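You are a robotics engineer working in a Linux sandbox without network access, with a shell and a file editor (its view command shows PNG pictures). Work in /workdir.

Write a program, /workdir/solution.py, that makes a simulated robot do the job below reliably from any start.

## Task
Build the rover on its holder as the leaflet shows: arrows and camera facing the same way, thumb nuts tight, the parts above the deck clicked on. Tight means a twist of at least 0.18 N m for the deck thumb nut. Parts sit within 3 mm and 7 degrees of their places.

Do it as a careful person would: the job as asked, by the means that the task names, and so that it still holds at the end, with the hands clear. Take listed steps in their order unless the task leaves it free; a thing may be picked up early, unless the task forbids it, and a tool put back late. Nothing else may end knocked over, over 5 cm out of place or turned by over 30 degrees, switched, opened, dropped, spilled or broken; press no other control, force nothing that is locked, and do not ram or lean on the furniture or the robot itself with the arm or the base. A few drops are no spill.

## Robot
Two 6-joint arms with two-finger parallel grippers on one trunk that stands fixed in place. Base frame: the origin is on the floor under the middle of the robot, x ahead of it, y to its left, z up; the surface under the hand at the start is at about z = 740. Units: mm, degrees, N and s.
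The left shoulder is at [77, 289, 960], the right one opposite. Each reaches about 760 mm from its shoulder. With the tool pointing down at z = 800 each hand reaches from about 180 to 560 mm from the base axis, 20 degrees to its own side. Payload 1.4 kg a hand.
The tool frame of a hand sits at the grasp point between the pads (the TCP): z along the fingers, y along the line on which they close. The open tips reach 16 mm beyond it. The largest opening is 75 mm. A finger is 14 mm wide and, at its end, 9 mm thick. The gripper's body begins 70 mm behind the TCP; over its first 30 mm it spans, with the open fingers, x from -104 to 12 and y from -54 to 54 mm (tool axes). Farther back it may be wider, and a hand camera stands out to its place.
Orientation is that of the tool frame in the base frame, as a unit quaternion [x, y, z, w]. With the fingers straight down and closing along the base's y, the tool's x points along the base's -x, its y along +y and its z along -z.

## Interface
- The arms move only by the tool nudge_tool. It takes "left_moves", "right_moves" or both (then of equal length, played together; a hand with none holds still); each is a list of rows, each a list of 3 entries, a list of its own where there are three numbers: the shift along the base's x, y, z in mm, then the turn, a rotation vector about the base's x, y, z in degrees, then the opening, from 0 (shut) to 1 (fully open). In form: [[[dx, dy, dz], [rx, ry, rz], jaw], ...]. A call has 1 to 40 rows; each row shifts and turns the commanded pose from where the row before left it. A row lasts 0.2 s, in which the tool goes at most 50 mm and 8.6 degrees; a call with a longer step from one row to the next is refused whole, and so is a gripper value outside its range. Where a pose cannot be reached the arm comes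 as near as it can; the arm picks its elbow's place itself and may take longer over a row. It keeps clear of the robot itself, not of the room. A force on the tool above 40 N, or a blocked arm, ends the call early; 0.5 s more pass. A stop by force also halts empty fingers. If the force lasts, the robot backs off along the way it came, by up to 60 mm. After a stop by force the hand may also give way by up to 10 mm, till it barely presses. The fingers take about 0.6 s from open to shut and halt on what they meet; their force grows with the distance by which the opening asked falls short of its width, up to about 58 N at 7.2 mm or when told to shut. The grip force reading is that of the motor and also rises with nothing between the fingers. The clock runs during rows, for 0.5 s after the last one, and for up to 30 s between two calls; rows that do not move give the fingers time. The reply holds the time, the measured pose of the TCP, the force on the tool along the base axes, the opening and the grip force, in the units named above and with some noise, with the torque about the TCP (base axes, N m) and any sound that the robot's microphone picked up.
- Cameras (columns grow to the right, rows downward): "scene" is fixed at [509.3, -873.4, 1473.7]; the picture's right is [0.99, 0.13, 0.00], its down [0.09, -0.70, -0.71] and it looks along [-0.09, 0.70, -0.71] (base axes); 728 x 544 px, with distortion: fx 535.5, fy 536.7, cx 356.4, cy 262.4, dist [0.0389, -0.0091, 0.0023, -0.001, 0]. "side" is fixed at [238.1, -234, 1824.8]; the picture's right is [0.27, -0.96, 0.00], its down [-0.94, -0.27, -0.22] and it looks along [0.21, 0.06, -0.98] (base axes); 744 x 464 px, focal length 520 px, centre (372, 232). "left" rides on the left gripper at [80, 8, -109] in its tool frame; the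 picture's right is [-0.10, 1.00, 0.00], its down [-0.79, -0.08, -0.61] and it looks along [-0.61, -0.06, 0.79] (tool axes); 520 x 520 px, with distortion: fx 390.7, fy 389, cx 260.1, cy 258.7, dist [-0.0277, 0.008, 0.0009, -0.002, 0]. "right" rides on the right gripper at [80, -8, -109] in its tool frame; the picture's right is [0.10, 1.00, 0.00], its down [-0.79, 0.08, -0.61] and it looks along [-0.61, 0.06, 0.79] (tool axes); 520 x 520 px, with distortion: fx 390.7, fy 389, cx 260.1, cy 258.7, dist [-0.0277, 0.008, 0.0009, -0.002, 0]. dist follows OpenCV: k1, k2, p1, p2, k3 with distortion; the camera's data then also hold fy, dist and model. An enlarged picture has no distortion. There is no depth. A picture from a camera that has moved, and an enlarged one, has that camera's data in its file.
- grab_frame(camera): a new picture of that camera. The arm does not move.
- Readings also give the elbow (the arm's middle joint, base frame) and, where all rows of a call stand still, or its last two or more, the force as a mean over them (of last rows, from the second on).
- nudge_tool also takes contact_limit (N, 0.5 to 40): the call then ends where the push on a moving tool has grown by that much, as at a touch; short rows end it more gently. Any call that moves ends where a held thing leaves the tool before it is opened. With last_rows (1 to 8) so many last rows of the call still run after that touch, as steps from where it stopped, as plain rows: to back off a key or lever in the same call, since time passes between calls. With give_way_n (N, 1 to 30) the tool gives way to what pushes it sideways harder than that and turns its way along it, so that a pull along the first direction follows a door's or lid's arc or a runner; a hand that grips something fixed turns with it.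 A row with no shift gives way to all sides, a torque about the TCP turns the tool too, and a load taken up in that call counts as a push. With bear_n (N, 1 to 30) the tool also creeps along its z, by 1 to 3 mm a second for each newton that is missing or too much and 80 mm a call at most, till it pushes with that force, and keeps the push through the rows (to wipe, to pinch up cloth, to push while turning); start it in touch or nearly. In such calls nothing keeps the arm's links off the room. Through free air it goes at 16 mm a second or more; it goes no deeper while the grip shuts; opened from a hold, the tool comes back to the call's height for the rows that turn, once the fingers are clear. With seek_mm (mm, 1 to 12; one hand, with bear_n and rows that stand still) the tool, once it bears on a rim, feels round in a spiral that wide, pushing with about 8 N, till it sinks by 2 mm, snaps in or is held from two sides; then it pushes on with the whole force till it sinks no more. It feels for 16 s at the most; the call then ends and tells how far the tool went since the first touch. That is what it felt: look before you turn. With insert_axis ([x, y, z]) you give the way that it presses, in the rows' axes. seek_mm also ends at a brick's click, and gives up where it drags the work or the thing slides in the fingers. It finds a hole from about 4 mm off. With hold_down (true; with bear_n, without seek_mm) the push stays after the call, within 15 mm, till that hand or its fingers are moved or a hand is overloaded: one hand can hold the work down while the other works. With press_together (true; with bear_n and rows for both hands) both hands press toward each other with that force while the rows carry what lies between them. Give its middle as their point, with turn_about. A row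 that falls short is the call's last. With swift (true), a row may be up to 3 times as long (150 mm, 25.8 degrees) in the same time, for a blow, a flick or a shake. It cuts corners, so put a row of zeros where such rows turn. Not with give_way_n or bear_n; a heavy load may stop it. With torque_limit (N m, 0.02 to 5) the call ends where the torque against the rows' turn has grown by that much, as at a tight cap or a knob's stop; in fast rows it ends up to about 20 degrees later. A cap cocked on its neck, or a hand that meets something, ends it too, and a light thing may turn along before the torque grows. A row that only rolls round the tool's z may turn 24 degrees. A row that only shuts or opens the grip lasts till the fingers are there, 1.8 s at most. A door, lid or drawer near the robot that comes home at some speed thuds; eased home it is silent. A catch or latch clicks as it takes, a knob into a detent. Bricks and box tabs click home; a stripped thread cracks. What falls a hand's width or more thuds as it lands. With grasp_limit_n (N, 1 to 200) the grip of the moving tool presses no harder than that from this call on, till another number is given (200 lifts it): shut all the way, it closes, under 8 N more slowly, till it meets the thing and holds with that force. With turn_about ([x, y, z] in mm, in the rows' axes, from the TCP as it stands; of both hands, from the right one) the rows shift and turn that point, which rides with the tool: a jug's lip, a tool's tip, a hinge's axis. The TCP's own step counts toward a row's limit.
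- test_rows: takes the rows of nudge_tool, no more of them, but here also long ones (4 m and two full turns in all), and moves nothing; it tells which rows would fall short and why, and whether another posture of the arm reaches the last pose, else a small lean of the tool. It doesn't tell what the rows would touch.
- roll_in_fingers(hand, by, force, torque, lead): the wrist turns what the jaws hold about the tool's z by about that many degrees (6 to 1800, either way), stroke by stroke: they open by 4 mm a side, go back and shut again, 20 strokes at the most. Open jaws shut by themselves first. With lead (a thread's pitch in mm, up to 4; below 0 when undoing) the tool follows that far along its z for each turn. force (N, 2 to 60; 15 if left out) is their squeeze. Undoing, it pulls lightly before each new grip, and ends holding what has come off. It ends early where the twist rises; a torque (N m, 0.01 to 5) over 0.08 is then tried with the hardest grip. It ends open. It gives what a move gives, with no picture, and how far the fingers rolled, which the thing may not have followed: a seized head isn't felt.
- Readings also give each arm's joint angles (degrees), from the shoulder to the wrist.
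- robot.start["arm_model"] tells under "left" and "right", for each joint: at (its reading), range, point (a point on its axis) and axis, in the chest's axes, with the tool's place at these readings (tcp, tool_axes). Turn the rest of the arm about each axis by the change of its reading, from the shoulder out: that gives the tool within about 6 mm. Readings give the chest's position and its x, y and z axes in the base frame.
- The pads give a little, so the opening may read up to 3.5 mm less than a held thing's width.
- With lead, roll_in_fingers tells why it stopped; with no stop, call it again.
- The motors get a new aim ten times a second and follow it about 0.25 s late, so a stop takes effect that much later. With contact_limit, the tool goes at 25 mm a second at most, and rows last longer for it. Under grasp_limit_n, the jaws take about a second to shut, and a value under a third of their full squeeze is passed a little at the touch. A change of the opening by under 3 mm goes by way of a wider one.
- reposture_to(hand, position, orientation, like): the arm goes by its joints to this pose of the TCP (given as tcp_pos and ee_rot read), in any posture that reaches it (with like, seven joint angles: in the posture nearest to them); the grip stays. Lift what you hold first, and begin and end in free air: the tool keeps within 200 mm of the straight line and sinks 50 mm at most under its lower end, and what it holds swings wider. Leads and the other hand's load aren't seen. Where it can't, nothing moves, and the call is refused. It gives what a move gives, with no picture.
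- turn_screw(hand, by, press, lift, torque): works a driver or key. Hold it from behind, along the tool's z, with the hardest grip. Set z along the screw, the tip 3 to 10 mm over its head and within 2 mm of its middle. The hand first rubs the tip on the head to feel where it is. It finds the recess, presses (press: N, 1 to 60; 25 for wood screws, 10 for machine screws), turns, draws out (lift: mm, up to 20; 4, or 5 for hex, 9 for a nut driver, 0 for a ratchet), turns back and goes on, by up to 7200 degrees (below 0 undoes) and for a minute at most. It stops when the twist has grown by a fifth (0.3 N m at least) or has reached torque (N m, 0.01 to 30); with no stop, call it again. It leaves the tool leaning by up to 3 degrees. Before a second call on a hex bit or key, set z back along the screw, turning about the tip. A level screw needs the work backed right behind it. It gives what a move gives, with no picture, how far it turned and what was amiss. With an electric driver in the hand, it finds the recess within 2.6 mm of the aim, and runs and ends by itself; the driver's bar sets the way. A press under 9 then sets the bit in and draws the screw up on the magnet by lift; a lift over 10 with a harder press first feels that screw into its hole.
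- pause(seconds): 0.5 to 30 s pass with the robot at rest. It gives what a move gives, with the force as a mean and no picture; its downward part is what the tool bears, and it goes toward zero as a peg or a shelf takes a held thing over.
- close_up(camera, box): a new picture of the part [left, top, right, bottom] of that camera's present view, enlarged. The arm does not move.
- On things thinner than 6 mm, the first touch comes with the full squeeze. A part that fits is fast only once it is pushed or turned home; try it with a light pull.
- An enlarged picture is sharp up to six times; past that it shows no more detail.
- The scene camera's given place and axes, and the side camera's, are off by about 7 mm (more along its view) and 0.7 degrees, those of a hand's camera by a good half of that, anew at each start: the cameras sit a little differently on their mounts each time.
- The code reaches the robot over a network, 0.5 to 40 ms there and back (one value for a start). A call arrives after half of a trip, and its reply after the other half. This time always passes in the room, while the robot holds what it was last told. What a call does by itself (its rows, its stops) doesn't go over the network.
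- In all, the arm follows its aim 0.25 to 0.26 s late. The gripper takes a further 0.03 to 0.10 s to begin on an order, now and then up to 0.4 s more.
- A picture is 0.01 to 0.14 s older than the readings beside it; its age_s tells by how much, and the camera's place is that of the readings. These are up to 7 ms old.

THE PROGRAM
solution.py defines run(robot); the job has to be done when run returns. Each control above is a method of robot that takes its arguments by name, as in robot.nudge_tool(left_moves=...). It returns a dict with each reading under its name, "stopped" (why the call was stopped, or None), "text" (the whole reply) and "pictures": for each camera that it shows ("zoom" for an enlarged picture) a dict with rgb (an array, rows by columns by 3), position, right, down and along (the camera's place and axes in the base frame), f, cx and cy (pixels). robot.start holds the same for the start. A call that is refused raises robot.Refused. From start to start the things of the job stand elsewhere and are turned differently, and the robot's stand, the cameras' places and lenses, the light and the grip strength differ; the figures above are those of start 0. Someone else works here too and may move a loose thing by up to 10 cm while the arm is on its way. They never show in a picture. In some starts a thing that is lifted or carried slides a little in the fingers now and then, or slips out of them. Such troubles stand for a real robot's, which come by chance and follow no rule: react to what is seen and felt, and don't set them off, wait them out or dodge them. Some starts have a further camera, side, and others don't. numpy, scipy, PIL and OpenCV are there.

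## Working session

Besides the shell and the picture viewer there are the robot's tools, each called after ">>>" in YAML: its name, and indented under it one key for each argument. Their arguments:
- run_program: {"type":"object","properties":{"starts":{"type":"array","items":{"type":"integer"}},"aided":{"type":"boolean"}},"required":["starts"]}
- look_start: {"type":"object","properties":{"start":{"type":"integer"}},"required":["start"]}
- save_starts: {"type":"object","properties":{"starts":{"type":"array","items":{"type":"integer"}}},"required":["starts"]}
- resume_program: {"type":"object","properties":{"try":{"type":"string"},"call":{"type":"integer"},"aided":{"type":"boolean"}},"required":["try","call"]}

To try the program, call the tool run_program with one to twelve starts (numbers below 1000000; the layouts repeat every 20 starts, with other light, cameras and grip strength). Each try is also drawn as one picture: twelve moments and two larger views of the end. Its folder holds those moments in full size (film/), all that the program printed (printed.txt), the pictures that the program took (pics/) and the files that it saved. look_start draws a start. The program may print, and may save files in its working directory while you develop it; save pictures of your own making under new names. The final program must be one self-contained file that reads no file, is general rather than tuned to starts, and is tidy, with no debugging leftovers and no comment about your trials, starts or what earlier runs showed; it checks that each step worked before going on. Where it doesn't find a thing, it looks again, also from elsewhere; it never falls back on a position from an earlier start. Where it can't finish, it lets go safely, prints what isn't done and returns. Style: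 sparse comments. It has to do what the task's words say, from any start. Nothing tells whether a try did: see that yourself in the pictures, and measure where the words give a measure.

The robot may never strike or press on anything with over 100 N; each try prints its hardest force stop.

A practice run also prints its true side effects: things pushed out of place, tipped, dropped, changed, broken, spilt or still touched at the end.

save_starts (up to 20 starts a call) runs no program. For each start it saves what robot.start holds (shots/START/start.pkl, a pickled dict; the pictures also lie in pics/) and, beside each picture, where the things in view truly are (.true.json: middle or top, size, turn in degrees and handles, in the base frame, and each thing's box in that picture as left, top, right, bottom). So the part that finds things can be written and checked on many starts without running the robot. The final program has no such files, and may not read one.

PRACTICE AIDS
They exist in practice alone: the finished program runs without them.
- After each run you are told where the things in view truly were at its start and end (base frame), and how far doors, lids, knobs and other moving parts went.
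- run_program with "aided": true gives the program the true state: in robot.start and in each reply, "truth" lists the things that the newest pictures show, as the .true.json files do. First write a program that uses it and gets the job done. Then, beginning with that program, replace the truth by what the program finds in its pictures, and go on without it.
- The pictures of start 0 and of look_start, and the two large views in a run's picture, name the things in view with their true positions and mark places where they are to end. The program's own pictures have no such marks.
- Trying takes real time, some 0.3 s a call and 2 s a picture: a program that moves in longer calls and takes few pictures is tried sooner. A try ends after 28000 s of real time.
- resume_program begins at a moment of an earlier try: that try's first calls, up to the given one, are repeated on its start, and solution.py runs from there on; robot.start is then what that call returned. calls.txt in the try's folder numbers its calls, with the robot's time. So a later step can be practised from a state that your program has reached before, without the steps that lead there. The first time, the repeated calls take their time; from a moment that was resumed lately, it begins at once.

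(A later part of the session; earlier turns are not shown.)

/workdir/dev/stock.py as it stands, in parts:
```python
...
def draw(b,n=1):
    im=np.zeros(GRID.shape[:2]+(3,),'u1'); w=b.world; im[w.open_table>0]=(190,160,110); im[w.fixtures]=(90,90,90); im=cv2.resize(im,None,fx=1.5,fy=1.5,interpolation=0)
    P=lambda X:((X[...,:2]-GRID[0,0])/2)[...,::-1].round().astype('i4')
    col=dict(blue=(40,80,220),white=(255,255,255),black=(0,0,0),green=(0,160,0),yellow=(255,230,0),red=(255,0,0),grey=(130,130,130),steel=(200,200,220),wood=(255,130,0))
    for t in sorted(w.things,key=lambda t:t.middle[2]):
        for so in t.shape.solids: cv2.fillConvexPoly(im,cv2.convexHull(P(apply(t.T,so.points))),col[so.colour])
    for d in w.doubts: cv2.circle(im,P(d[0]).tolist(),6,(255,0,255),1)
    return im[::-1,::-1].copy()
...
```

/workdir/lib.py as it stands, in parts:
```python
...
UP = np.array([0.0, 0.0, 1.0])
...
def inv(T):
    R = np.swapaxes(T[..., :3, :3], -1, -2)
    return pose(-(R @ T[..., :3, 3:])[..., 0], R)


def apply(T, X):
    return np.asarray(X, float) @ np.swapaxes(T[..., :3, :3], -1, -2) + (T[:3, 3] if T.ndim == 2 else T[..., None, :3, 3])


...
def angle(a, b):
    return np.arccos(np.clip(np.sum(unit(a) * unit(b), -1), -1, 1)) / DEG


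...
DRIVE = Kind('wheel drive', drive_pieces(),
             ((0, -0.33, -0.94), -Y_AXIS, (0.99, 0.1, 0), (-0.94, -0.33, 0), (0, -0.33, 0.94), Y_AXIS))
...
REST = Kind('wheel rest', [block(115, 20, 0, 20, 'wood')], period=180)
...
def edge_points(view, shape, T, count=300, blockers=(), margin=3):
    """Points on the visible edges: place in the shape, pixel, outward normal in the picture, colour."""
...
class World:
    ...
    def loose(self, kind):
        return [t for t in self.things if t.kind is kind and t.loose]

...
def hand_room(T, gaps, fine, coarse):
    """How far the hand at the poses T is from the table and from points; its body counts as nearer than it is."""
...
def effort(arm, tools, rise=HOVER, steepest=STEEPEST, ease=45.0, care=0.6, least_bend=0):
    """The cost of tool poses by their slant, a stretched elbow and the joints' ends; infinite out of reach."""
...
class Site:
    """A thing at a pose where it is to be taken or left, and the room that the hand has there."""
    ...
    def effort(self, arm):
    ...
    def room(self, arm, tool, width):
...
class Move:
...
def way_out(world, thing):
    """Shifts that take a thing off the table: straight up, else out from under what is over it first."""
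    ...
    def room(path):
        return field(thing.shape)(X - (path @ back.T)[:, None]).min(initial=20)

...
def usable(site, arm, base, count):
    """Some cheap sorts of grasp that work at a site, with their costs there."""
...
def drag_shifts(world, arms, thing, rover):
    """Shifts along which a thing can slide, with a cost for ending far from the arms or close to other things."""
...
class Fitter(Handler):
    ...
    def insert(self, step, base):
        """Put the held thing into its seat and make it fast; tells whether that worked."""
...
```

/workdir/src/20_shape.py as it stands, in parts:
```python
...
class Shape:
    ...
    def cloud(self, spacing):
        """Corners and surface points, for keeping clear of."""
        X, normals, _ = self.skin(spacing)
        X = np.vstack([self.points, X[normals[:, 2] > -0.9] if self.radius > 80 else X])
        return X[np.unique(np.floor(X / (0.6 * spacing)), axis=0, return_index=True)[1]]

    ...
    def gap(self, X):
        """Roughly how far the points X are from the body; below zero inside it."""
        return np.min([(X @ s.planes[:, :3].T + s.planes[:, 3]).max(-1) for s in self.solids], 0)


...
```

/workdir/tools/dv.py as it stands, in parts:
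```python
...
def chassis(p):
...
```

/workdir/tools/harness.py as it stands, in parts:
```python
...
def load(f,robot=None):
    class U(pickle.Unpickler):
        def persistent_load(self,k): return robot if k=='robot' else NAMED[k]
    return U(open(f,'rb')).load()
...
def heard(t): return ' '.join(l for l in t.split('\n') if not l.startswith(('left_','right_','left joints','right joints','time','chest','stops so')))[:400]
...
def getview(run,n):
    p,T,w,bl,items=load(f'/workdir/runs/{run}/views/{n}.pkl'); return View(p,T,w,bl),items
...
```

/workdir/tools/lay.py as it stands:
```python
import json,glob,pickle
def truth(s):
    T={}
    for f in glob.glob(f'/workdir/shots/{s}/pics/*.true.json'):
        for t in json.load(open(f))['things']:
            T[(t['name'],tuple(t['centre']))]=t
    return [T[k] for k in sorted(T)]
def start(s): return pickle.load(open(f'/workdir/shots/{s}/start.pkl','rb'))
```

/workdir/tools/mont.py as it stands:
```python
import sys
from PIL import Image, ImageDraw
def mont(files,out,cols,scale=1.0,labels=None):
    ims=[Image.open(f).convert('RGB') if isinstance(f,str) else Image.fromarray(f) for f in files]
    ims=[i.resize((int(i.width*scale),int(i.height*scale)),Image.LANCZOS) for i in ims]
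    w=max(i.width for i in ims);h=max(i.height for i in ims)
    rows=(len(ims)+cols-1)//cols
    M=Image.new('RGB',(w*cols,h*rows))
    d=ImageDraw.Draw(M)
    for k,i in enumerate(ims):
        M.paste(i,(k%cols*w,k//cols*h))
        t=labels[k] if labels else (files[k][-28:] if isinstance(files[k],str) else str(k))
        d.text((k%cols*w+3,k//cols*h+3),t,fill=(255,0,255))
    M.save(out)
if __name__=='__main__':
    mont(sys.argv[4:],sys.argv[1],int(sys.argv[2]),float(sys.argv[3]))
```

View /workdir/v/a.png

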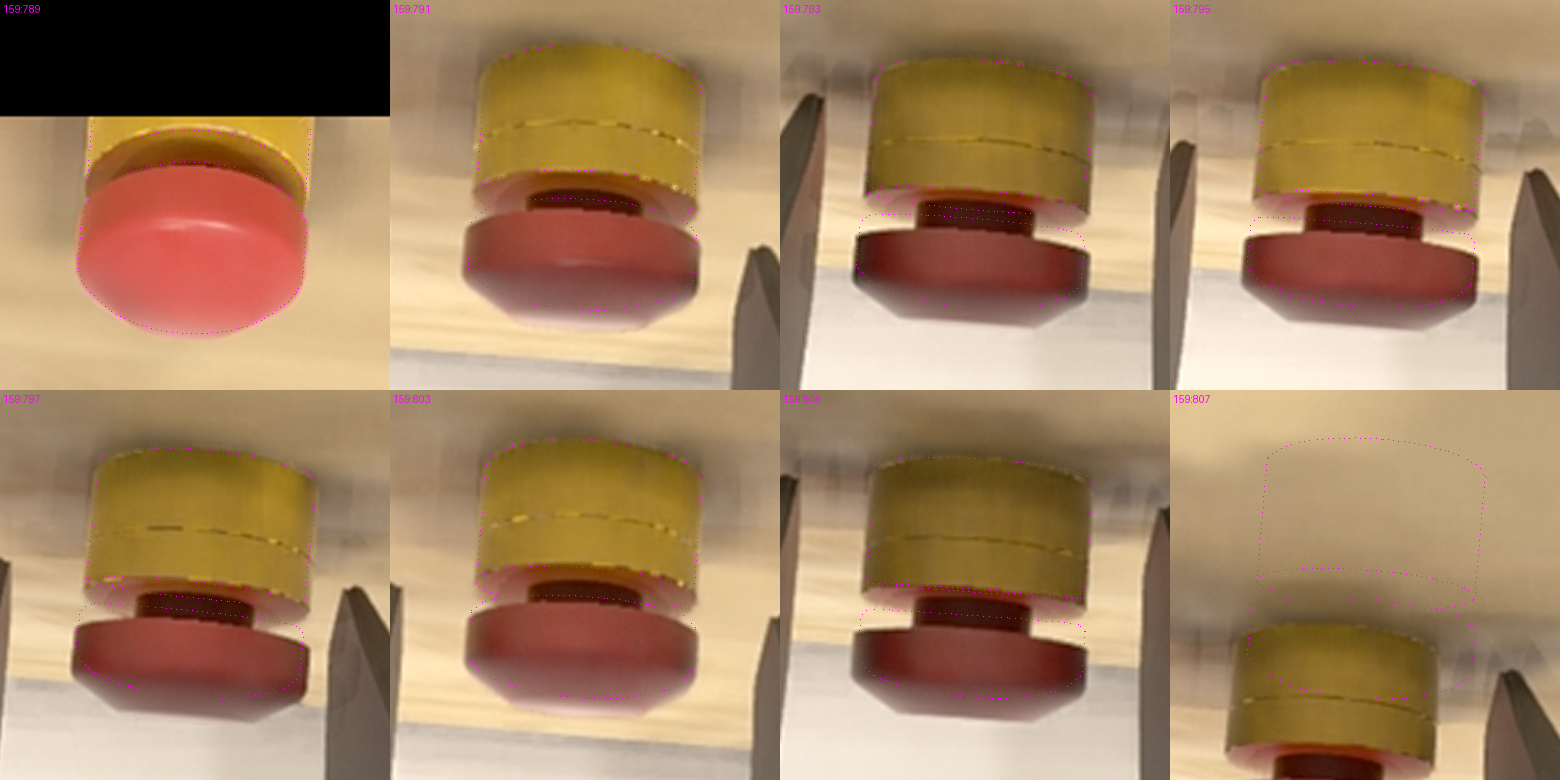

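```bash
cd /workdir && cat > dev/calls.py <<'E'
from harness import *
run,a,b=sys.argv[1],int(sys.argv[2]),int(sys.argv[3])
if '_' not in run: run=sorted(d for d in os.listdir('runs') if d.endswith('_start'+run))[-1]
for n,k,kw,r in load(f'runs/{run}/calls.pkl'):
    if a<=n<=b and 'left_tcp_pos' in r and k!='close_up':
        s='left' if 'left_moves' in kw or kw.get('hand')=='left' else 'right'
        rows=kw.get(s+'_moves',[])
        print(n,k,s,len(rows),np.sum([x[0] for x in rows],0).round(1) if rows else '',r['time'],r[s+'_tcp_pos'],np.delete(r[s+'_joint angles'],2),r[s+'_contact_force'],r[s+'_finger_gap'],heard(r['text'])[:150])
E
./py dev/calls.py 159 786 818; ./py dev/calls.py 150 520 540
```

```text
786 nudge_tool right 8 [ 5.3 -0.8 55. ] 1783.0 [545.0, -302.5, 853.3] [ -3.3  29.  104.7   7.3  76.3 -18.6] [0.2, 0.4, -1.6] 33.3 
787 reposture_to right 0  1785.8 [545.7, -302.9, 854.1] [ -3.4  28.9 104.5   7.5  76.3 -18.6] [-0.3, 0.2, -1.7] 33.3 
788 nudge_tool right 14 [ 178.7 -100.3  -44.7] 1789.1 [733.2, -398.2, 839.8] [-9.4 65.6 51.7  6.7 84.4 -4.9] [-5.1, 1.5, 0.8] 58.3 
790 nudge_tool right 10 [-10.1   9.5 -58.3] 1792.0 [723.2, -395.0, 783.7] [-9.  76.7 36.2 20.7 84.8 -6.5] [-3.4, 0.1, 2.2] 47.1 
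792 nudge_tool right 8 [  4.1  -3.9 -19.1] 1794.2 [729.7, -394.4, 765.2] [-8.6 82.2 29.2 22.  86.3 -6. ] [0.9, -0.8, 6.3] 47.1 
794 nudge_tool right 5 [10.9 -3.1 14.1] 1795.9 [737.2, -397.5, 770.0] [-8.9 83.1 27.7 20.6 85.3 -6.5] [-4.9, 1.1, 1.0] 47.1 
796 nudge_tool right 5 [ 4.5  8.1 26.8] 1797.6 [735.4, -394.8, 776.0] [-8.5 80.6 31.4 19.3 86.  -7.1] [-2.0, 0.0, -0.5] 47.1 
798 nudge_tool right 5 [-10.7   2.9 -31.5] 1799.2 [734.0, -392.9, 769.1] [-8.3 84.3 24.4 24.1 86.5 -5.9] [-3.5, 0.0, 0.5] 47.1 
799 nudge_tool right 8 [ 9.7 -4.3 76.4] 1801.4 [741.9, -395.1, 845.7] [-8.4 76.3 25.7 26.8 86.3 -6. ] [-4.5, 0.7, -0.7] 47.1 
800 nudge_tool right 10 [-10.2  -3.2  28.2] 1805.9 [725.9, -395.1, 842.7] [-9.1 66.5 46.4 15.3 84.8 -5.3] [5.4, -0.1, -2.1] 57.9 
802 nudge_tool right 10 [-15.6  -0.  -95.2] 1808.9 [716.6, -396.8, 780.4] [-9.4 74.1 42.3 17.3 83.8 -7.6] [-6.3, 1.9, 0.2] 46.9 
804 nudge_tool right 8 [  1.1   0.2 -19.2] 1811.1 [719.4, -396.6, 764.8] [-9.4 75.4 43.9 13.1 83.9 -7.4] [-1.2, 0.7, 1.7] 46.9 
806 nudge_tool right 6 [6.1 6.1 9.4] 1813.0 [735.1, -396.2, 785.1] [-8.8 82.5 24.7 25.1 85.1 -7.4] [-4.1, 0.2, 2.1] 46.9 
808 nudge_tool right 9 [20.1 -6.5 97.2] 1815.4 [743.1, -398.5, 866.4] [-8.9 75.  24.5 28.2 85.  -7.4] [-4.1, 0.8, -0.3] 46.9 
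809 nudge_tool right 11 [-13.9   9.1   7.8] 1821.2 [725.7, -391.3, 847.8] [-5.8 64.9 49.2 12.8 99.2  3.6] [5.6, -1.6, 0.2] 57.9 
811 nudge_tool right 11 [-13.6  -0.6 -94.4] 1824.3 [718.4, -390.9, 787.4] [-7.9 71.5 46.9 13.3 89.5 -1.5] [-1.8, 0.2, 0.5] 47.0 
813 nudge_tool right 8 [  4.3  -0.  -19.4] 1826.5 [722.7, -389.8, 765.5] [-7.9 75.6 43.6 12.5 88.9 -1.9] [2.8, -0.7, 1.5] 47.0 
815 nudge_tool right 6 [ 4.2 -3.   8.7] 1828.3 [735.0, -393.1, 776.4] [-8.  83.3 25.1 24.1 88.8 -2.9] [-0.7, 0.4, 2.2] 47.0 
817 nudge_tool right 9 [19.  -2.3 85.5] 1830.7 [738.6, -394.5, 835.5] [-8.  77.4 24.9 27.8 88.7 -3.2] [-1.5, 0.9, -0.1] 47.0 
818 reposture_to right 0  1833.3 [737.8, -394.8, 829.1] [-8.1 78.1 24.6 27.9 88.7 -3.2] [4.0, -0.7, -0.2] 47.0 
520 nudge_tool right 16 [-232.9 -242.5   88.5] 1179.2 [268.5, -445.9, 978.2] [-29.9   5.2  99.8  76.2  90.2 -30.1] [2.9, -1.5, 1.0] 44.3 
521 reposture_to left 0  1179.9 [266.0, 448.4, 979.1] [-30.3   4.2 100.6  75.4  90.6 -30.5] [0.9, 0.2, 0.1] 44.5 
522 nudge_tool left 24 [ 511.5 -301.1 -184.3] 1185.3 [774.8, 149.6, 801.5] [10.4 79.9 42.7 -1.6 98.3 94.2] [-5.0, 1.8, 1.4] 0.0 
524 nudge_tool left 8 [ -3.5  -2.4 -30.3] 1188.4 [771.7, 147.2, 771.6] [10.7 83.5 42.4 -4.8 98.6 94.3] [-5.9, 1.0, 2.2] 0.0 
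526 nudge_tool left 8 [ -1.3  -2.9 -15.8] 1190.8 [773.3, 146.3, 759.1] [10.7 86.3 39.9 -5.8 98.5 94.3] [-5.1, 1.5, 2.9] 0.0 
528 nudge_tool left 6 [-30.6 -27.3 -14.2] 1192.6 [760.0, 131.1, 758.8] [ 12.6  82.6  47.5  -8.6 100.9  95.9] [3.3, -0.1, 2.8] 0.0 
529 nudge_tool left 9 [19.6 16.9 78.4] 1195.0 [759.6, 132.7, 796.6] [ 12.6  76.4  50.7  -5.3 101.2  96. ] [5.7, -2.0, -1.6] 0.0 
531 nudge_tool left 8 [  5.3 -15.9 -25.7] 1198.7 [769.7, 120.3, 802.2] [ 13.3  80.3  41.5  -0.4 100.7  95.7] [-5.6, 1.1, 1.5] 0.0 
533 nudge_tool left 8 [  1.7   3.8 -22.7] 1201.8 [766.3, 120.8, 771.1] [ 13.2  83.7  42.   -4.6 100.4  95.4] [-5.9, 1.6, 3.3] 0.0 
535 nudge_tool left 7 [ -0.1   0.7 -15. ] 1204.0 [767.3, 120.8, 759.6] [ 13.2  86.1  40.   -5.3 100.6  95.5] [-6.4, 1.7, 2.5] 0.0 
537 nudge_tool left 12 [-29.2  66.6 -18.8] 1207.0 [745.7, 165.1, 745.2] [  9.1  78.9  56.7 -12.2  96.6  92.6] [4.5, -3.2, 0.3] 0.0 
538 nudge_tool left 8 [  7.8 -21.1  67.3] 1209.2 [744.5, 163.9, 781.6] [ 9.2 72.9 59.8 -9.  96.4 92.6] [5.0, -0.9, -2.4] 0.0 
540 nudge_tool left 23 [-479.5  279.7  180.6] 1215.5 [270.7, 447.3, 978.3] [-30.1   4.9  99.9  75.3  89.9 -30.1] [1.9, 0.8, 0.7] 0.0 
```

```bash
cd /workdir && cat > dev/show.py <<'E'
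from harness import *
from dv import mont
sys.path.insert(0,'dev'); from stock import draw
ims=[];lab=[]
for a in sys.argv[1:]:
    s,n=a.split(':'); run=sorted(d for d in os.listdir('runs') if d.endswith('_start'+s))[-1]
    ck=max(int(f[2:-4]) for f in os.listdir('runs/'+run) if f.startswith('ck') and int(f[2:-4])<=int(n))
    ims.append(draw(load(f'runs/{run}/ck{ck}.pkl'))); lab.append(f'{s}:{ck}')
mont(ims,'v/a.png',2,labels=lab)
E
grep -n "def draw" -A14 dev/stock.py; ./py dev/show.py 150:521 143:940 146:80 152:144; ls runs/037_start150 | head -30 | tr '\n' ' '
```

```text
7:def draw(b,n=1):
8-    im=np.zeros(GRID.shape[:2]+(3,),'u1'); w=b.world; im[w.open_table>0]=(190,160,110); im[w.fixtures]=(90,90,90); im=cv2.resize(im,None,fx=1.5,fy=1.5,interpolation=0)
9-    P=lambda X:((X[...,:2]-GRID[0,0])/2)[...,::-1].round().astype('i4')
10-    col=dict(blue=(40,80,220),white=(255,255,255),black=(0,0,0),green=(0,160,0),yellow=(255,230,0),red=(255,0,0),grey=(130,130,130),steel=(200,200,220),wood=(255,130,0))
11-    for t in sorted(w.things,key=lambda t:t.middle[2]):
12-        for so in t.shape.solids: cv2.fillConvexPoly(im,cv2.convexHull(P(apply(t.T,so.points))),col[so.colour])
13-    for d in w.doubts: cv2.circle(im,P(d[0]).tolist(),6,(255,0,255),1)
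14-    return im[::-1,::-1].copy()
15-if __name__=='__main__':
16-    ims=[]
17-    for s in map(int,sys.argv[1:]):
18-        b,V,n=load(f'runs/017_start{s}/survey.pkl'); V=[View(p,T,w,[(hand_shape(75),tool)]) for p,T,w,tool in V]; t0=time.time()
19-        b.take_stock(V); dump(b,f'/tmp/w{s}.pkl'); F=frame(s,b); left=[t for t in truth(s) if t['name'] in KIND and 'chassis' not in t['name']]; out=[]; errs=[]
20-        for th in b.world.things:
21-            k=th.kind; c=apply(inv(F),th.middle)
calls.pkl calls.txt ck105.pkl ck125.pkl ck146.pkl ck165.pkl ck184.pkl ck210.pkl ck232.pkl ck256.pkl ck278.pkl ck281.pkl ck305.pkl ck323.pkl ck401.pkl ck420.pkl ck519.pkl ck530.pkl ck539.pkl ck540.pkl ck545.pkl ck546.pkl ck550.pkl ck59.pkl ck84.pkl film film.png pics printed.txt say.txt 
```

View /workdir/v/a.png

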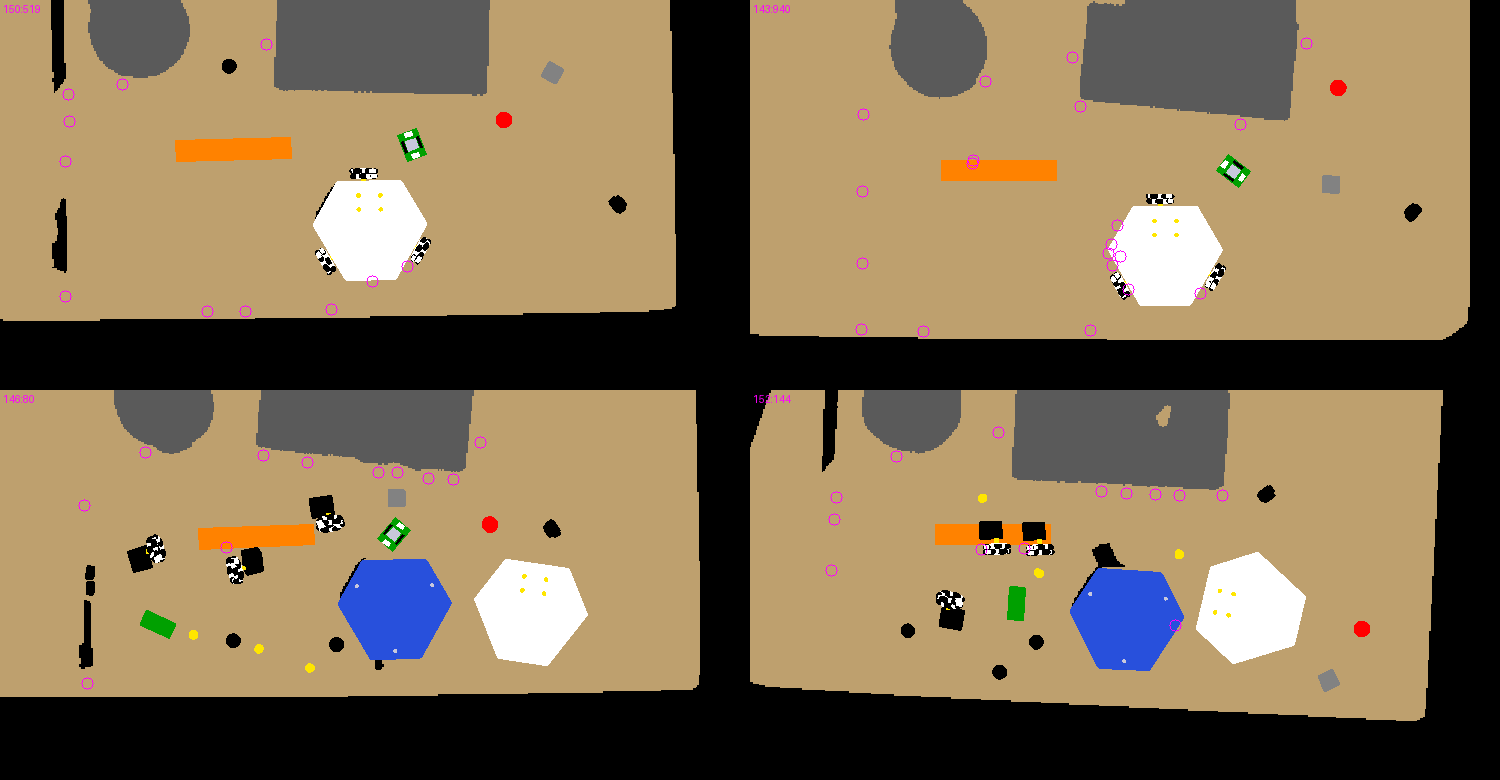

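```bash
cd /workdir && sed -n 1,110p src/35_table.py; awk '$1>=135 && $1<=200' runs/037_start157/say.txt | cut -c1-150 | grep -v "   at\|base\|hold" | head -50
```

```text
# ---------------------------------------------------------------- what lies on the table

CELL = 3.0
GRID = np.stack(np.meshgrid(np.arange(120, 900, CELL), np.arange(-880, 620, CELL), indexing='ij'), -1)
SHOULDERS = np.array([[60, 300], [60, -300]])
IN_REACH = norm(GRID[:, :, None] - SHOULDERS).min(-1) < 800


def disc(radius):
    return cv2.getStructuringElement(cv2.MORPH_ELLIPSE, (2 * int(radius / CELL) + 1,) * 2)


def regions(mask, least):
    """The connected parts of a map that cover at least so many mm2, the largest first."""
    _, labels, stats, _ = cv2.connectedComponentsWithStats(mask.astype(np.uint8))
    return [labels == k for k in np.argsort(-stats[:, 4]) if k and stats[k, 4] * CELL ** 2 >= least]


def on_map(layer, xy):
    index = np.clip(np.round((np.asarray(xy)[..., :2] - GRID[0, 0]) / CELL), 0, np.array(layer.shape) - 1).astype(int)
    return layer[index[..., 0], index[..., 1]]


class Map:
    """The colours that the views show on a level plane, leaving out what the known (shape, pose) pairs cover."""

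    def __init__(self, views, known=(), z=TABLE):
        X = np.concatenate([GRID, np.full(GRID.shape[:2] + (1,), z)], -1)
        self.count = np.zeros(GRID.shape[:2], np.float32)
        total = np.zeros((len(COLOURS),) + GRID.shape[:2], np.float32)
        self.bare = np.zeros(GRID.shape[:2], bool)
        for view in views:
            uv = view.project(X)
            use = view.inside(uv, 2) & (norm(X - view.T[:3, 3]) < 2.2 * (view.T[2, 3] - z))
            u, v = uv[use].round().astype(int).T
            shown = ~(view.cover(view.blockers, 8) | view.cover(known, int(4 * view.f[0] / (view.T[2, 3] - z))))[v, u]
            use[use] = shown
            shares = view.shares()[:, v[shown], u[shown]]
            total[:, use] += shares
            self.count[use] += 1
            self.bare[use] |= shares[0] > 0.6
        self.share = dict(zip(COLOURS, total / np.maximum(self.count, 1)))
        wood = cv2.morphologyEx(self.bare.astype(np.uint8), cv2.MORPH_OPEN, disc(12))
        self.table = np.zeros_like(wood)
        if wood.any():
            cv2.fillConvexPoly(self.table, cv2.convexHull(cv2.findNonZero(wood)), 1)
        self.table = self.table > 0
        self.covered = (self.count > 0) & ~self.bare & (cv2.erode(self.table.astype(np.uint8), disc(6)) > 0)

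    def plates(self, colour):
        """The likeliest middles of a plate of this colour, the best first."""
        share = np.where(self.count > 0, 2 * self.share[colour] * self.table - 1, 0).astype(np.float32)
        inner, outer = (cv2.filter2D(share, -1, disc(r).astype(np.float32)) for r in (95, 135))
        score = (inner - 0.8 * (outer - inner).clip(0)) / disc(95).sum() * IN_REACH
        places = []
        while score.max() > 0.05 and len(places) < 3:
            places.append(GRID[np.unravel_index(np.argmax(score), score.shape)])
            score[norm(GRID - places[-1]) < 120] = 0
        return places

    def fixtures(self):
        """The large things that aren't parts, such as the leaflet."""
        whole = cv2.morphologyEx(self.covered.astype(np.uint8), cv2.MORPH_CLOSE, disc(6))
        core = cv2.morphologyEx(whole, cv2.MORPH_OPEN, disc(42))
        return (cv2.morphologyEx(whole, cv2.MORPH_OPEN, disc(9)) & cv2.dilate(core, disc(30))) > 0

    def gaps(self):
        """The unexplained strips that are longer than any part, such as the gap between two tables."""
        strips = np.zeros_like(self.covered)
        for patch in regions(cv2.morphologyEx(self.covered.astype(np.uint8), cv2.MORPH_CLOSE, disc(9)), 1500):
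            breadth, length = np.sqrt(12 * np.linalg.eigvalsh(np.cov(GRID[patch].T)))
            strips |= patch & (length > 130) & (breadth < 0.3 * length)
        return strips

    def spots(self, within):
        """The middles of the small unexplained patches, each with its area and the colours seen there."""
        odd = (self.count > 0) & (self.share['wood'] + self.share['blue'] < 0.55) & within & IN_REACH
        odd = odd.astype(np.uint8)
        odd = cv2.morphologyEx(cv2.morphologyEx(odd, cv2.MORPH_CLOSE, disc(3)), cv2.MORPH_OPEN, disc(3))
        return [(GRID[patch].mean(0), patch.sum() * CELL ** 2, {c: self.share[c][patch].mean() for c in COLOURS})
                for patch in regions(odd, 110)]


def best_views(views, point, radius, taken=()):
    """The views that show the surroundings of a point, the clearest first."""
    X = point + np.vstack([ring(radius, 0, n=8), ring(radius / 2, radius / 2, n=4)])
    marks = [np.mean(v.inside(v.project(X), 3) & ~v.hidden(X, taken, 3)) for v in views]
    worth = [m ** 4 / norm(v.T[:3, 3] - point) for m, v in zip(marks, views)]
    return [views[k] for k in np.argsort(worth)[::-1] if marks[k] > 0.4]


def clearance(kind, T):
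    return apply(T, kind.shape.points)[:, 2].min() - TABLE


def lying(kind, T):
    """What is known of a thing's pose from its lying on the table."""
    loose = kind is DRIVE or T[2, 2] < 0.99 or kind is not CHASSIS and clearance(kind, T) > 12
    return information(T, (8, 8, 6 if loose else 1.2), (10, 10, 12) if loose else (1, 1, 12), about=kind.shape.centre)


def postures(kind, place, fallen, floor):
    """Lists of poses in which a thing may lie at a place, the likeliest list first."""
    def turned(down, lift=0.0):
        period = kind.period if abs(down[2]) == 1 else 360
        yaws = np.arange(0, period or 1, 6 if kind.shape.radius > 80 else 15)
        return [shifted(kind.resting(unit(down), *place[:2], yaw), (floor - TABLE + lift) * UP) for yaw in yaws]

    yield turned(kind.downs[0], CHASSIS_TOP - 5 - TABLE if kind is CHASSIS else 0)
    if kind is DRIVE:
136 closed -0.40
143 == wheel drive [337.8 175.1 762.0] right seat 2 0.76 11.84 7.50 297.80 False
147 refit wheel drive [1.1 -5.4 2.2 0.3 0.5 -0.4] 0.81 0.95 1.00
147 refit thumb nut [-6.4 0.6 1.1 0.3 0.2 0.5] 0.65 0.88 1.00
149 at grasp [-1.6 -1.7 16.9 0.2 -0.3 0.3] 0.77 0.97
151 at grasp [0.2 -1.0 -1.4 0.4 -0.3 0.2] 0.77 0.98
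153 closed -0.70
159 seated [0.2 0.3 3.4 -0.6 0.2 -0.1]
165 == drag wheel drive [646.9 144.5 768.2] left [14.6 61.1 63.1 29.2 97.9 103.2] [-77.3 20.7 0.0] 337.80
167 refit wheel drive [-5.6 -7.9 3.1 -1.4 -0.4 -0.5] 0.78 0.94 0.97
167 refit wheel rest [19.9 5.0 1.2 0.1 -0.9 0.8] 0.97 1.00 0.65
169 refit wheel drive [-0.9 0.5 -0.0 0.3 -0.0 0.2] 0.79 0.93 0.86
171 pressed [3.6 -2.3 0.6]
172 dragged [-79.6 12.6 3.7] [-77.3 20.7 0.0]
174 refit wheel drive [-4.7 -11.5 -9.2 3.8 9.1 -13.6] 0.13 0.32 1.00
174 search 0.17 0.57 1.00
174 LOST wheel drive [558.8 161.1 771.8]
176 hunt wheel drive
176 refit thumb nut [1.3 -3.6 -0.2 0.3 1.2 -4.5] 0.84 0.88 0.93
176 refit spacer [0.3 2.1 1.1 1.1 0.3 2.0] 0.97 1.00 1.00
176 noticed wheel drive [524.2 148.2 771.2] [-0.0 0.3 -0.9] 0.83 0.95
176 == wheel drive [505.9 156.2 764.4] left seat None 8.12 33.09 37.50 360.60 False
178 refit wheel drive [-1.5 0.5 -1.0 0.2 -0.3 -0.5] 0.82 0.97 1.00
178 refit wheel rest [0.9 20.1 2.5 1.6 0.1 0.4] 0.53 0.92 0.92
180 at grasp [10.5 -0.1 15.0 -0.2 0.7 -0.1] 0.84 0.97
182 at grasp [-1.4 -0.7 -0.7 0.0 -0.3 -0.4] 0.84 0.97
184 closed -0.20
192 == wheel drive [479.8 198.1 772.3] left seat None 4.20 30.00 40.66 389.50 False
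194 refit wheel drive [1.2 2.5 -0.3 0.9 -0.4 -0.8] 0.77 0.98 1.00
194 refit wheel rest [4.8 -3.9 -1.8 -0.0 0.0 -0.1] 0.36 1.00 0.76
196 at grasp [-7.8 1.2 12.9 -0.3 0.2 0.0] 0.79 0.97
198 at grasp [0.4 1.4 -2.5 -0.1 -0.1 -0.0] 0.81 0.97
200 at grasp [0.2 1.0 -2.0 -0.3 -0.2 -0.1] 0.80 0.98
```

```bash
cd /workdir && ./py dev/show.py 157:60 157:165 157:200 157:571
```

```text
(no output)
```

View /workdir/runs/037_start157/film.png

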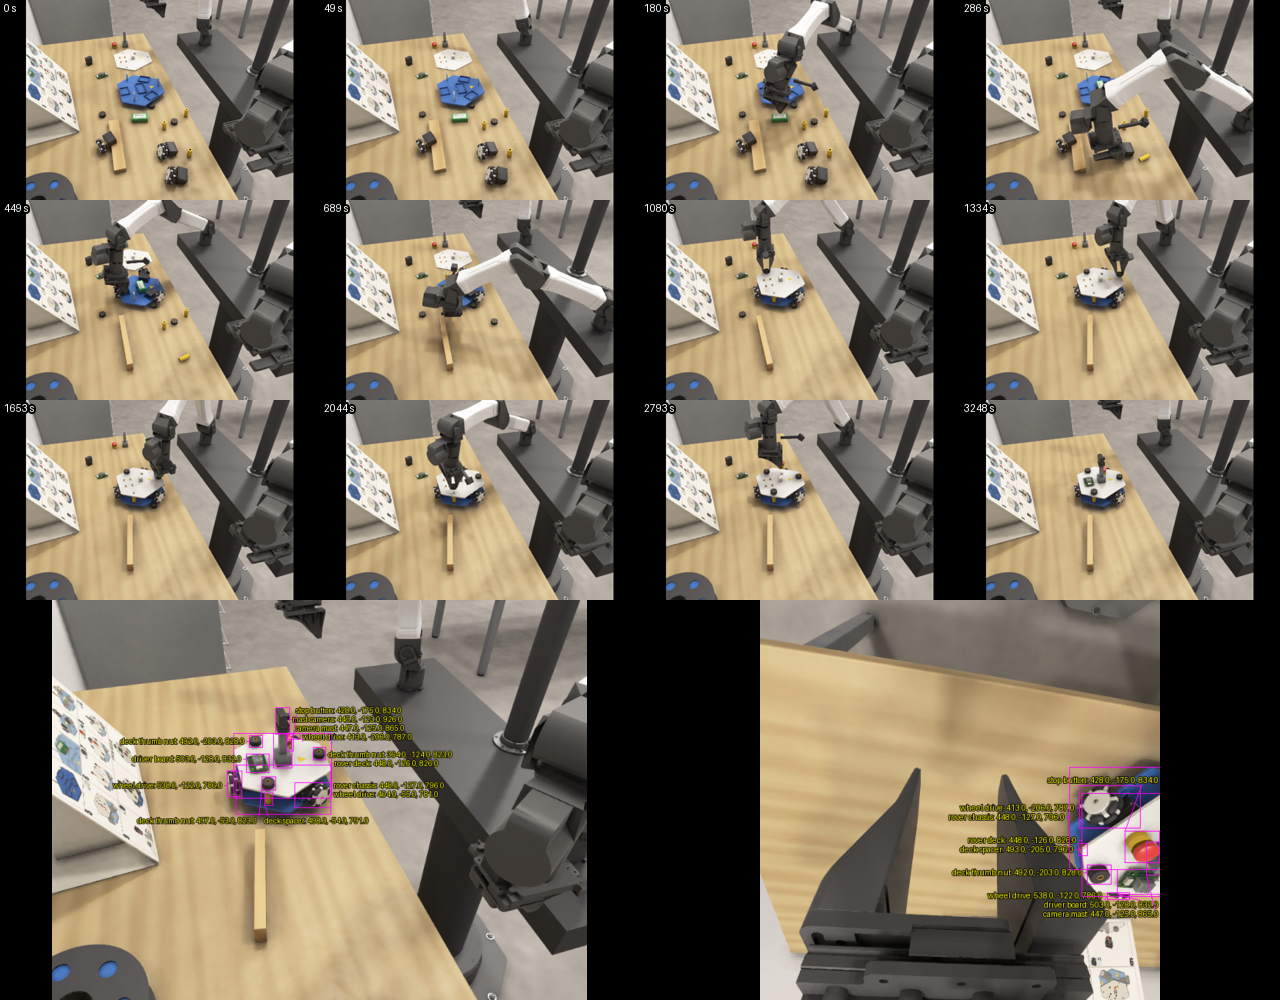

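```bash
cd /workdir && cat > dev/t1.py <<'E'
from harness import *
b=load('runs/037_start157/ck165.pkl'); w=b.world
th=w.loose(DRIVE)[0]; print(th.T, th.middle, len(th.failures))
rest=[t for t in w.things if t.kind is REST][0]; print(rest.T)
X=apply(inv(rest.T),apply(th.T,th.shape.cloud(3))); print('gap',rest.shape.gap(X).min())
print('way out',way_out(w,th))
s=Site(w,th,th.T,way_out(w,th))
for arm in b.arms:
    e=s.effort(arm).min(0)+s.grasps.costs; print(arm.name,np.isfinite(e).sum(),usable(s,arm,e,5))
    for k in np.argsort(e)[:8]:
        tw=np.argmin(s.effort(arm)[:,k]); print(k,round(e[k],2),s.grasps.widths[k],angle(s.tools[tw,k][:3,2],-UP).round(),s.room(arm,s.tools[tw,k],s.grasps.widths[k])[0], hand_room(s.tools[tw,k][None],s.grasps.widths[k],s.fine,s.coarse))
sh,c=drag_shifts(w,b.arms,th,b.chassis.T); print(np.c_[sh,c].round(1)[np.argsort(c)[:10]])
E
./py dev/t1.py; awk '$1>=110 && $1<=143' runs/037_start157/say.txt | cut -c1-150 | grep -v "   at\|base\|hold" | head -30; grep -n "class Field" -A22 src/20_shape.py; grep -n "def gap" -A8 src/20_shape.py; sed -n 110,170p src/35_table.py
```

```text
110 at grasp [0.5 2.3 17.8 -0.2 0.3 0.3] 0.88 0.89
112 at grasp [-0.6 -0.0 -0.1 -0.4 0.0 -0.1] 0.83 0.90
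114 closed 0.20
119    rub [0.0 -0.7 8.4] [-0.9 0.0 8.2]
120    rub [-1.4 -1.9 7.5] [1.4 0.0 8.2]
121    rub [-1.4 2.1 7.9] [-1.9 0.0 8.2]
122    rub [0.8 -0.7 0.9] [2.4 0.0 8.2]
124 seated [-0.2 -0.9 -0.2 -0.1 -0.0 0.3]
127 == wheel drive [438.0 237.0 766.4] left seat None 2.41 3.14 3.16 272.40 False
130 refit wheel drive [0.9 11.1 -6.0 -0.4 0.1 -0.3] 0.84 0.94 1.00
132 at grasp [-2.0 0.4 16.4 0.1 0.1 0.4] 0.89 0.93
134 at grasp [-1.3 0.3 -1.8 0.0 -0.0 0.3] 0.91 0.93
136 closed -0.40
143 == wheel drive [337.8 175.1 762.0] right seat 2 0.76 11.84 7.50 297.80 False
124:class Field:
125-    """The distance to a shape, looked up on a grid; it levels off at the margin."""
126-
127-    def __init__(self, shape, cell, margin):
128-        self.low, self.cell = shape.points.min(0) - margin, cell
129-        axes = [np.arange(low, high + margin, cell) for low, high in zip(self.low, shape.points.max(0))]
130-        outside = np.array([shape.gap(layer) > cell / 4 for layer in np.stack(np.meshgrid(*axes, indexing='ij'), -1)])
131-        self.values = np.minimum(cell * distance_transform_edt(outside), margin - cell).astype(np.float32)
132-
133-    def __call__(self, X):
134-        index = (X * np.float32(1 / self.cell) + np.float32(0.5 - self.low / self.cell)).astype(np.int32)
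135-        return self.values.take(np.ravel_multi_index(np.moveaxis(index, -1, 0), self.values.shape, mode='clip'))
136-
137-
119:    def gap(self, X):
120-        """Roughly how far the points X are from the body; below zero inside it."""
121-        return np.min([(X @ s.planes[:, :3].T + s.planes[:, 3]).max(-1) for s in self.solids], 0)
122-
123-
124-class Field:
125-    """The distance to a shape, looked up on a grid; it levels off at the margin."""
126-
127-    def __init__(self, shape, cell, margin):
    if kind is DRIVE:
        yield [T for x in (-0.5, 0, 0.5) for y in (-0.65, -0.3, 0.05) for T in turned([x, y, -1.01], 3)]
    if fallen:
        yield from map(turned, kind.downs[1:])


def search(view, kind, place, span, taken=(), fallen=False, floor=TABLE):
    """The best Fit of a thing of this kind that lies within span mm of a place."""
    best = None
    for poses in postures(kind, place, fallen, floor):
        fits = [settle(view, kind, T, taken) for T in slide(view, kind.shape, poses, span, taken)[:2 + len(poses) // 70]]
        fit = max(fits, key=lambda fit: fit.score)
        if best is None or fit.score > best.score + (0.1 if fit.T[2, 2] < 0.6 < best.T[2, 2] else 0):
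            best = fit
        if kind is DRIVE and (best.score < 0.2 or best.score > 0.72) and not fallen:
            break
    return right_way_round(view, kind, best, taken)


def right_way_round(view, kind, fit, taken):
    """The best of the Fits that a thing which looks much alike from several sides allows."""
    turns = range(kind.alike, 360, kind.alike) if kind.alike else ()
    fit = max([fit] + [settle(view, kind, fit.T @ flat(0, 0, 0, yaw), taken) for yaw in turns], key=lambda f: f.score)
    return settle(view, kind, by_arrow(view, kind, fit.T), taken) if kind in (CHASSIS, DECK) else fit


def by_arrow(view, kind, T):
    """A plate's pose, turned by sixths until its arrow is where the view shows yellow."""
    corners = kind.shape.pieces[1].points
    poses = T @ pose(R=spin(2, np.arange(0, 360, 60)))
    uv = view.project(apply(poses, (corners + 2 * corners.mean(0)) / 3).reshape(-1, 3))
    yellow = (pick_pixels(view, view.shares(), COLOURS.index('yellow'), uv) * view.inside(uv)).reshape(6, -1).mean(1)
    return poses[np.argmax(yellow)] if yellow.max() > yellow[0] + 0.5 else T


def grounded(kind, T):
    """The pose moved onto the table, unless it seems to lie on something else."""
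    drop = clearance(kind, T)
    return T if drop > (0 if kind is DRIVE else 9) else shifted(T, -drop * UP)


def settle(view, kind, T, taken=()):
    first = np.clip(0.12 * kind.shape.radius * view.scale(T[:3, 3]), 5, 16)
    return refine(view, kind.shape, T, lying(kind, T), blockers=taken, reaches=np.geomspace(first, 2.5, 6))


def gain(fit):
    return fit.area * (2 * fit.match - 1) * fit.found


def convincing(fit):
    return fit.found > 0.55 and fit.match > 0.66 and fit.seen > 0.45


def confirming(fit):
    """Less will do for a thing that is already known to be there."""
    return fit.found > 0.5 and fit.match > (0.48 if fit.found > 0.6 else 0.6) and fit.seen > (0.12 if fit.found > 0.68 else 0.35)

Traceback (most recent call last):
  File "/workdir/dev/t1.py", line 2, in <module>
    b=load('runs/037_start157/ck165.pkl'); w=b.world
  File "/workdir/tools/harness.py", line 17, in load
    return U(open(f,'rb')).load()
             ~~~~^^^^^^^^
FileNotFoundError: [Errno 2] No such file or directory: 'runs/037_start157/ck165.pkl'
```

```bash
cd /workdir && ls runs/037_start157/ | grep ck | tr '\n' ' '; sed -i 's/ck165/ck163/' dev/t1.py; f=$(ls runs/037_start157/ | grep -E '^ck16' | head -1); sed -i "s/ck163.pkl/$f/" dev/t1.py; ./py dev/t1.py; S=390 ./py tools/zs.py 157:167:0 157:169 157:171 157:130
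```

```text
ck106.pkl ck1070.pkl ck1199.pkl ck127.pkl ck1295.pkl ck1385.pkl ck1403.pkl ck143.pkl ck1449.pkl ck1467.pkl ck1493.pkl ck162.pkl ck176.pkl ck192.pkl ck210.pkl ck231.pkl ck253.pkl ck278.pkl ck294.pkl ck308.pkl ck396.pkl ck399.pkl ck425.pkl ck567.pkl ck571.pkl ck576.pkl ck581.pkl ck586.pkl ck59.pkl ck596.pkl ck612.pkl ck70.pkl ck743.pkl ck755.pkl ck770.pkl ck788.pkl ck799.pkl ck806.pkl ck813.pkl ck829.pkl ck918.pkl ck97.pkl [[  0.29   0.95   0.08 633.97]
 [ -0.96   0.29  -0.03 132.67]
 [ -0.05  -0.07   1.   756.46]
 [  0.     0.     0.     1.  ]] [646.89 144.47 768.24] 0
[[  0.08  -1.    -0.03 608.08]
 [  1.     0.08   0.01 126.1 ]
 [ -0.01  -0.03   1.   739.75]
 [  0.     0.     0.     1.  ]]
gap -3.434502624170136
way out [array([ 0.,  0., 38.])]
left 30 {np.int64(101): np.float64(1.127636615324485), np.int64(102): np.float64(1.2936746555997949), np.int64(275): np.float64(1.3396255094704381), np.int64(128): np.float64(1.3316152438819233), np.int64(276): np.float64(1.5751704687520875)}
101 1.0 44.8 41.0 5.656854152679443 [5.83]
102 1.16 44.8 49.0 5.656854152679443 [6.08]
275 1.21 44.8 41.0 5.656854152679443 [5.66]
128 1.33 44.8 41.0 7.8102498054504395 [7.81]
276 1.46 44.8 49.0 5.830951690673828 [5.83]
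129 1.51 44.8 49.0 7.8102498054504395 [7.81]
306 1.55 44.8 41.0 8.0 [8.94]
103 1.55 44.8 56.0 6.324555397033691 [6.6]
right 7 {np.int64(339): np.float64(4.497811306174644), np.int64(157): np.float64(5.15212619028777), np.int64(308): np.float64(4.870922358641348)}
278 2.49 44.8 64.0 -inf [-3.92]
104 2.56 44.8 64.0 -inf [-4.27]
131 2.69 44.8 64.0 -inf [-3.49]
309 2.79 44.8 64.0 -inf [-3.14]
339 3.94 44.8 60.0 3.122094628068055 [3.12]
157 4.51 44.8 60.0 2.774051496941638 [2.77]
308 4.87 44.8 56.0 7.8102498054504395 [7.81]
952 inf 24.7 86.0 -inf [-12.14]
[[-77.3  20.7   0.    5.9]
 [-80.    0.    0.    5.9]
 [-69.3  40.    0.    6.1]
 [-77.3 -20.7   0.    6.1]
 [-56.6  56.6   0.    6.5]
 [-69.3 -40.    0.    6.6]
 [-48.3  12.9   0.    6.9]
 [-50.    0.    0.    7. ]
 [-40.   69.3   0.    8.5]
 [-43.3  25.    0.    8.6]]
```

View /workdir/v/a.png

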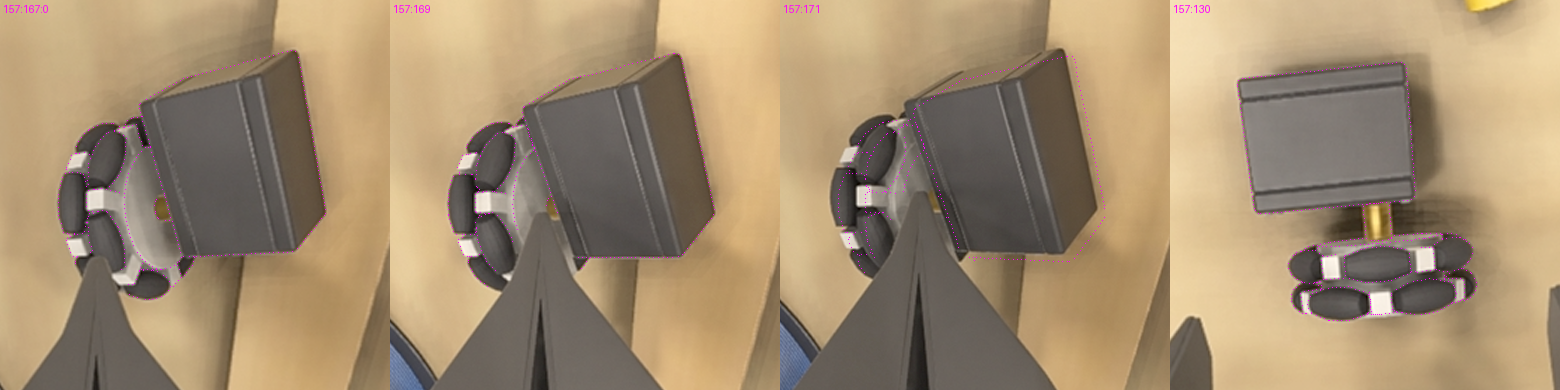

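```bash
cd /workdir && grep -E "spacer" runs/037_start157/say.txt | head -14 | cut -c1-140; grep -E "^[0-9]+ ==" runs/037_start157/say.txt | head -7|cut -c1-120; cat > dev/full.py <<'E'
from harness import *
from dv import mont
ims=[];lab=[]
for a in sys.argv[1:]:
    s,n=a.split(':'); run=s if '_' in s else sorted(d for d in os.listdir('runs') if d.endswith('_start'+s))[-1]
    v,items=getview(run,n); im=v.rgb.copy()
    for _,it in items:
        if it:
            for p in edge_points(v,it[0],it[1],400)[1]: im[int(np.clip(p[1],0,im.shape[0]-1)),int(np.clip(p[0],0,im.shape[1]-1))]=(255,0,255)
    ims.append(cv2.resize(im,(390,390),interpolation=cv2.INTER_AREA)); lab.append(a)
mont(ims,'v/a.png',min(4,len(ims)),labels=lab)
E
./py dev/full.py 157:108 157:112 157:130 157:134
```

```text
59 noticed spacer [412.9 116.9 739.5] [0.0 -0.0 1.0] 0.95 0.99
59 noticed spacer [302.6 75.4 739.7] [0.0 -0.0 1.0] 0.92 0.98
59 noticed spacer [368.6 266.8 739.5] [0.0 0.0 1.0] 0.89 1.00
101 refit spacer [-1.1 3.0 0.6 0.7 0.6 3.3] 0.94 1.00 0.89
176 refit spacer [0.3 2.1 1.1 1.1 0.3 2.0] 0.97 1.00 1.00
214 refit spacer [-7.2 6.7 -2.1 0.4 0.7 10.0] 0.92 1.00 1.00
231 == spacer [302.4 75.7 759.7] right seat 0 0.21 0.89 0.00 454.80 False
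233 refit spacer [-2.1 3.5 -0.6 0.8 -0.3 -10.0] 0.95 1.00 1.00
253 == spacer [406.9 126.2 758.5] right seat 1 0.53 7.24 7.50 489.60 False
255 refit spacer [-2.0 -7.6 -0.2 -0.2 0.3 -3.7] 0.97 0.99 1.00
278 == spacer [367.4 269.6 760.1] left seat 2 1.55 29.17 30.00 533.10 False
282 refit spacer [4.9 -4.3 0.1 0.1 0.1 0.8] 0.10 0.46 1.00
284 refit spacer [0.1 2.3 8.7 -1.2 -3.2 -0.3] 0.93 0.99 1.00
294 == spacer [396.3 271.5 749.7] left seat None 4.52 48.20 37.50 561.10 False
61 == drag thumb nut [425.6 -20.6 747.3] right [36.9 54.9 71.6 47.4 79.9 -29.1] [-56.6 56.6 0.0] 148.00
70 == battery [491.4 47.0 750.9] right seat 0 1.30 16.14 15.00 166.30 False
97 == wheel drive [439.3 235.9 761.9] left seat 1 1.74 19.98 7.50 215.50 False
106 == wheel drive [443.4 339.9 766.9] left seat 1 1.74 19.79 0.00 235.60 False
127 == wheel drive [438.0 237.0 766.4] left seat None 2.41 3.14 3.16 272.40 False
143 == wheel drive [337.8 175.1 762.0] right seat 2 0.76 11.84 7.50 297.80 False
165 == drag wheel drive [646.9 144.5 768.2] left [14.6 61.1 63.1 29.2 97.9 103.2] [-77.3 20.7 0.0] 337.80
```

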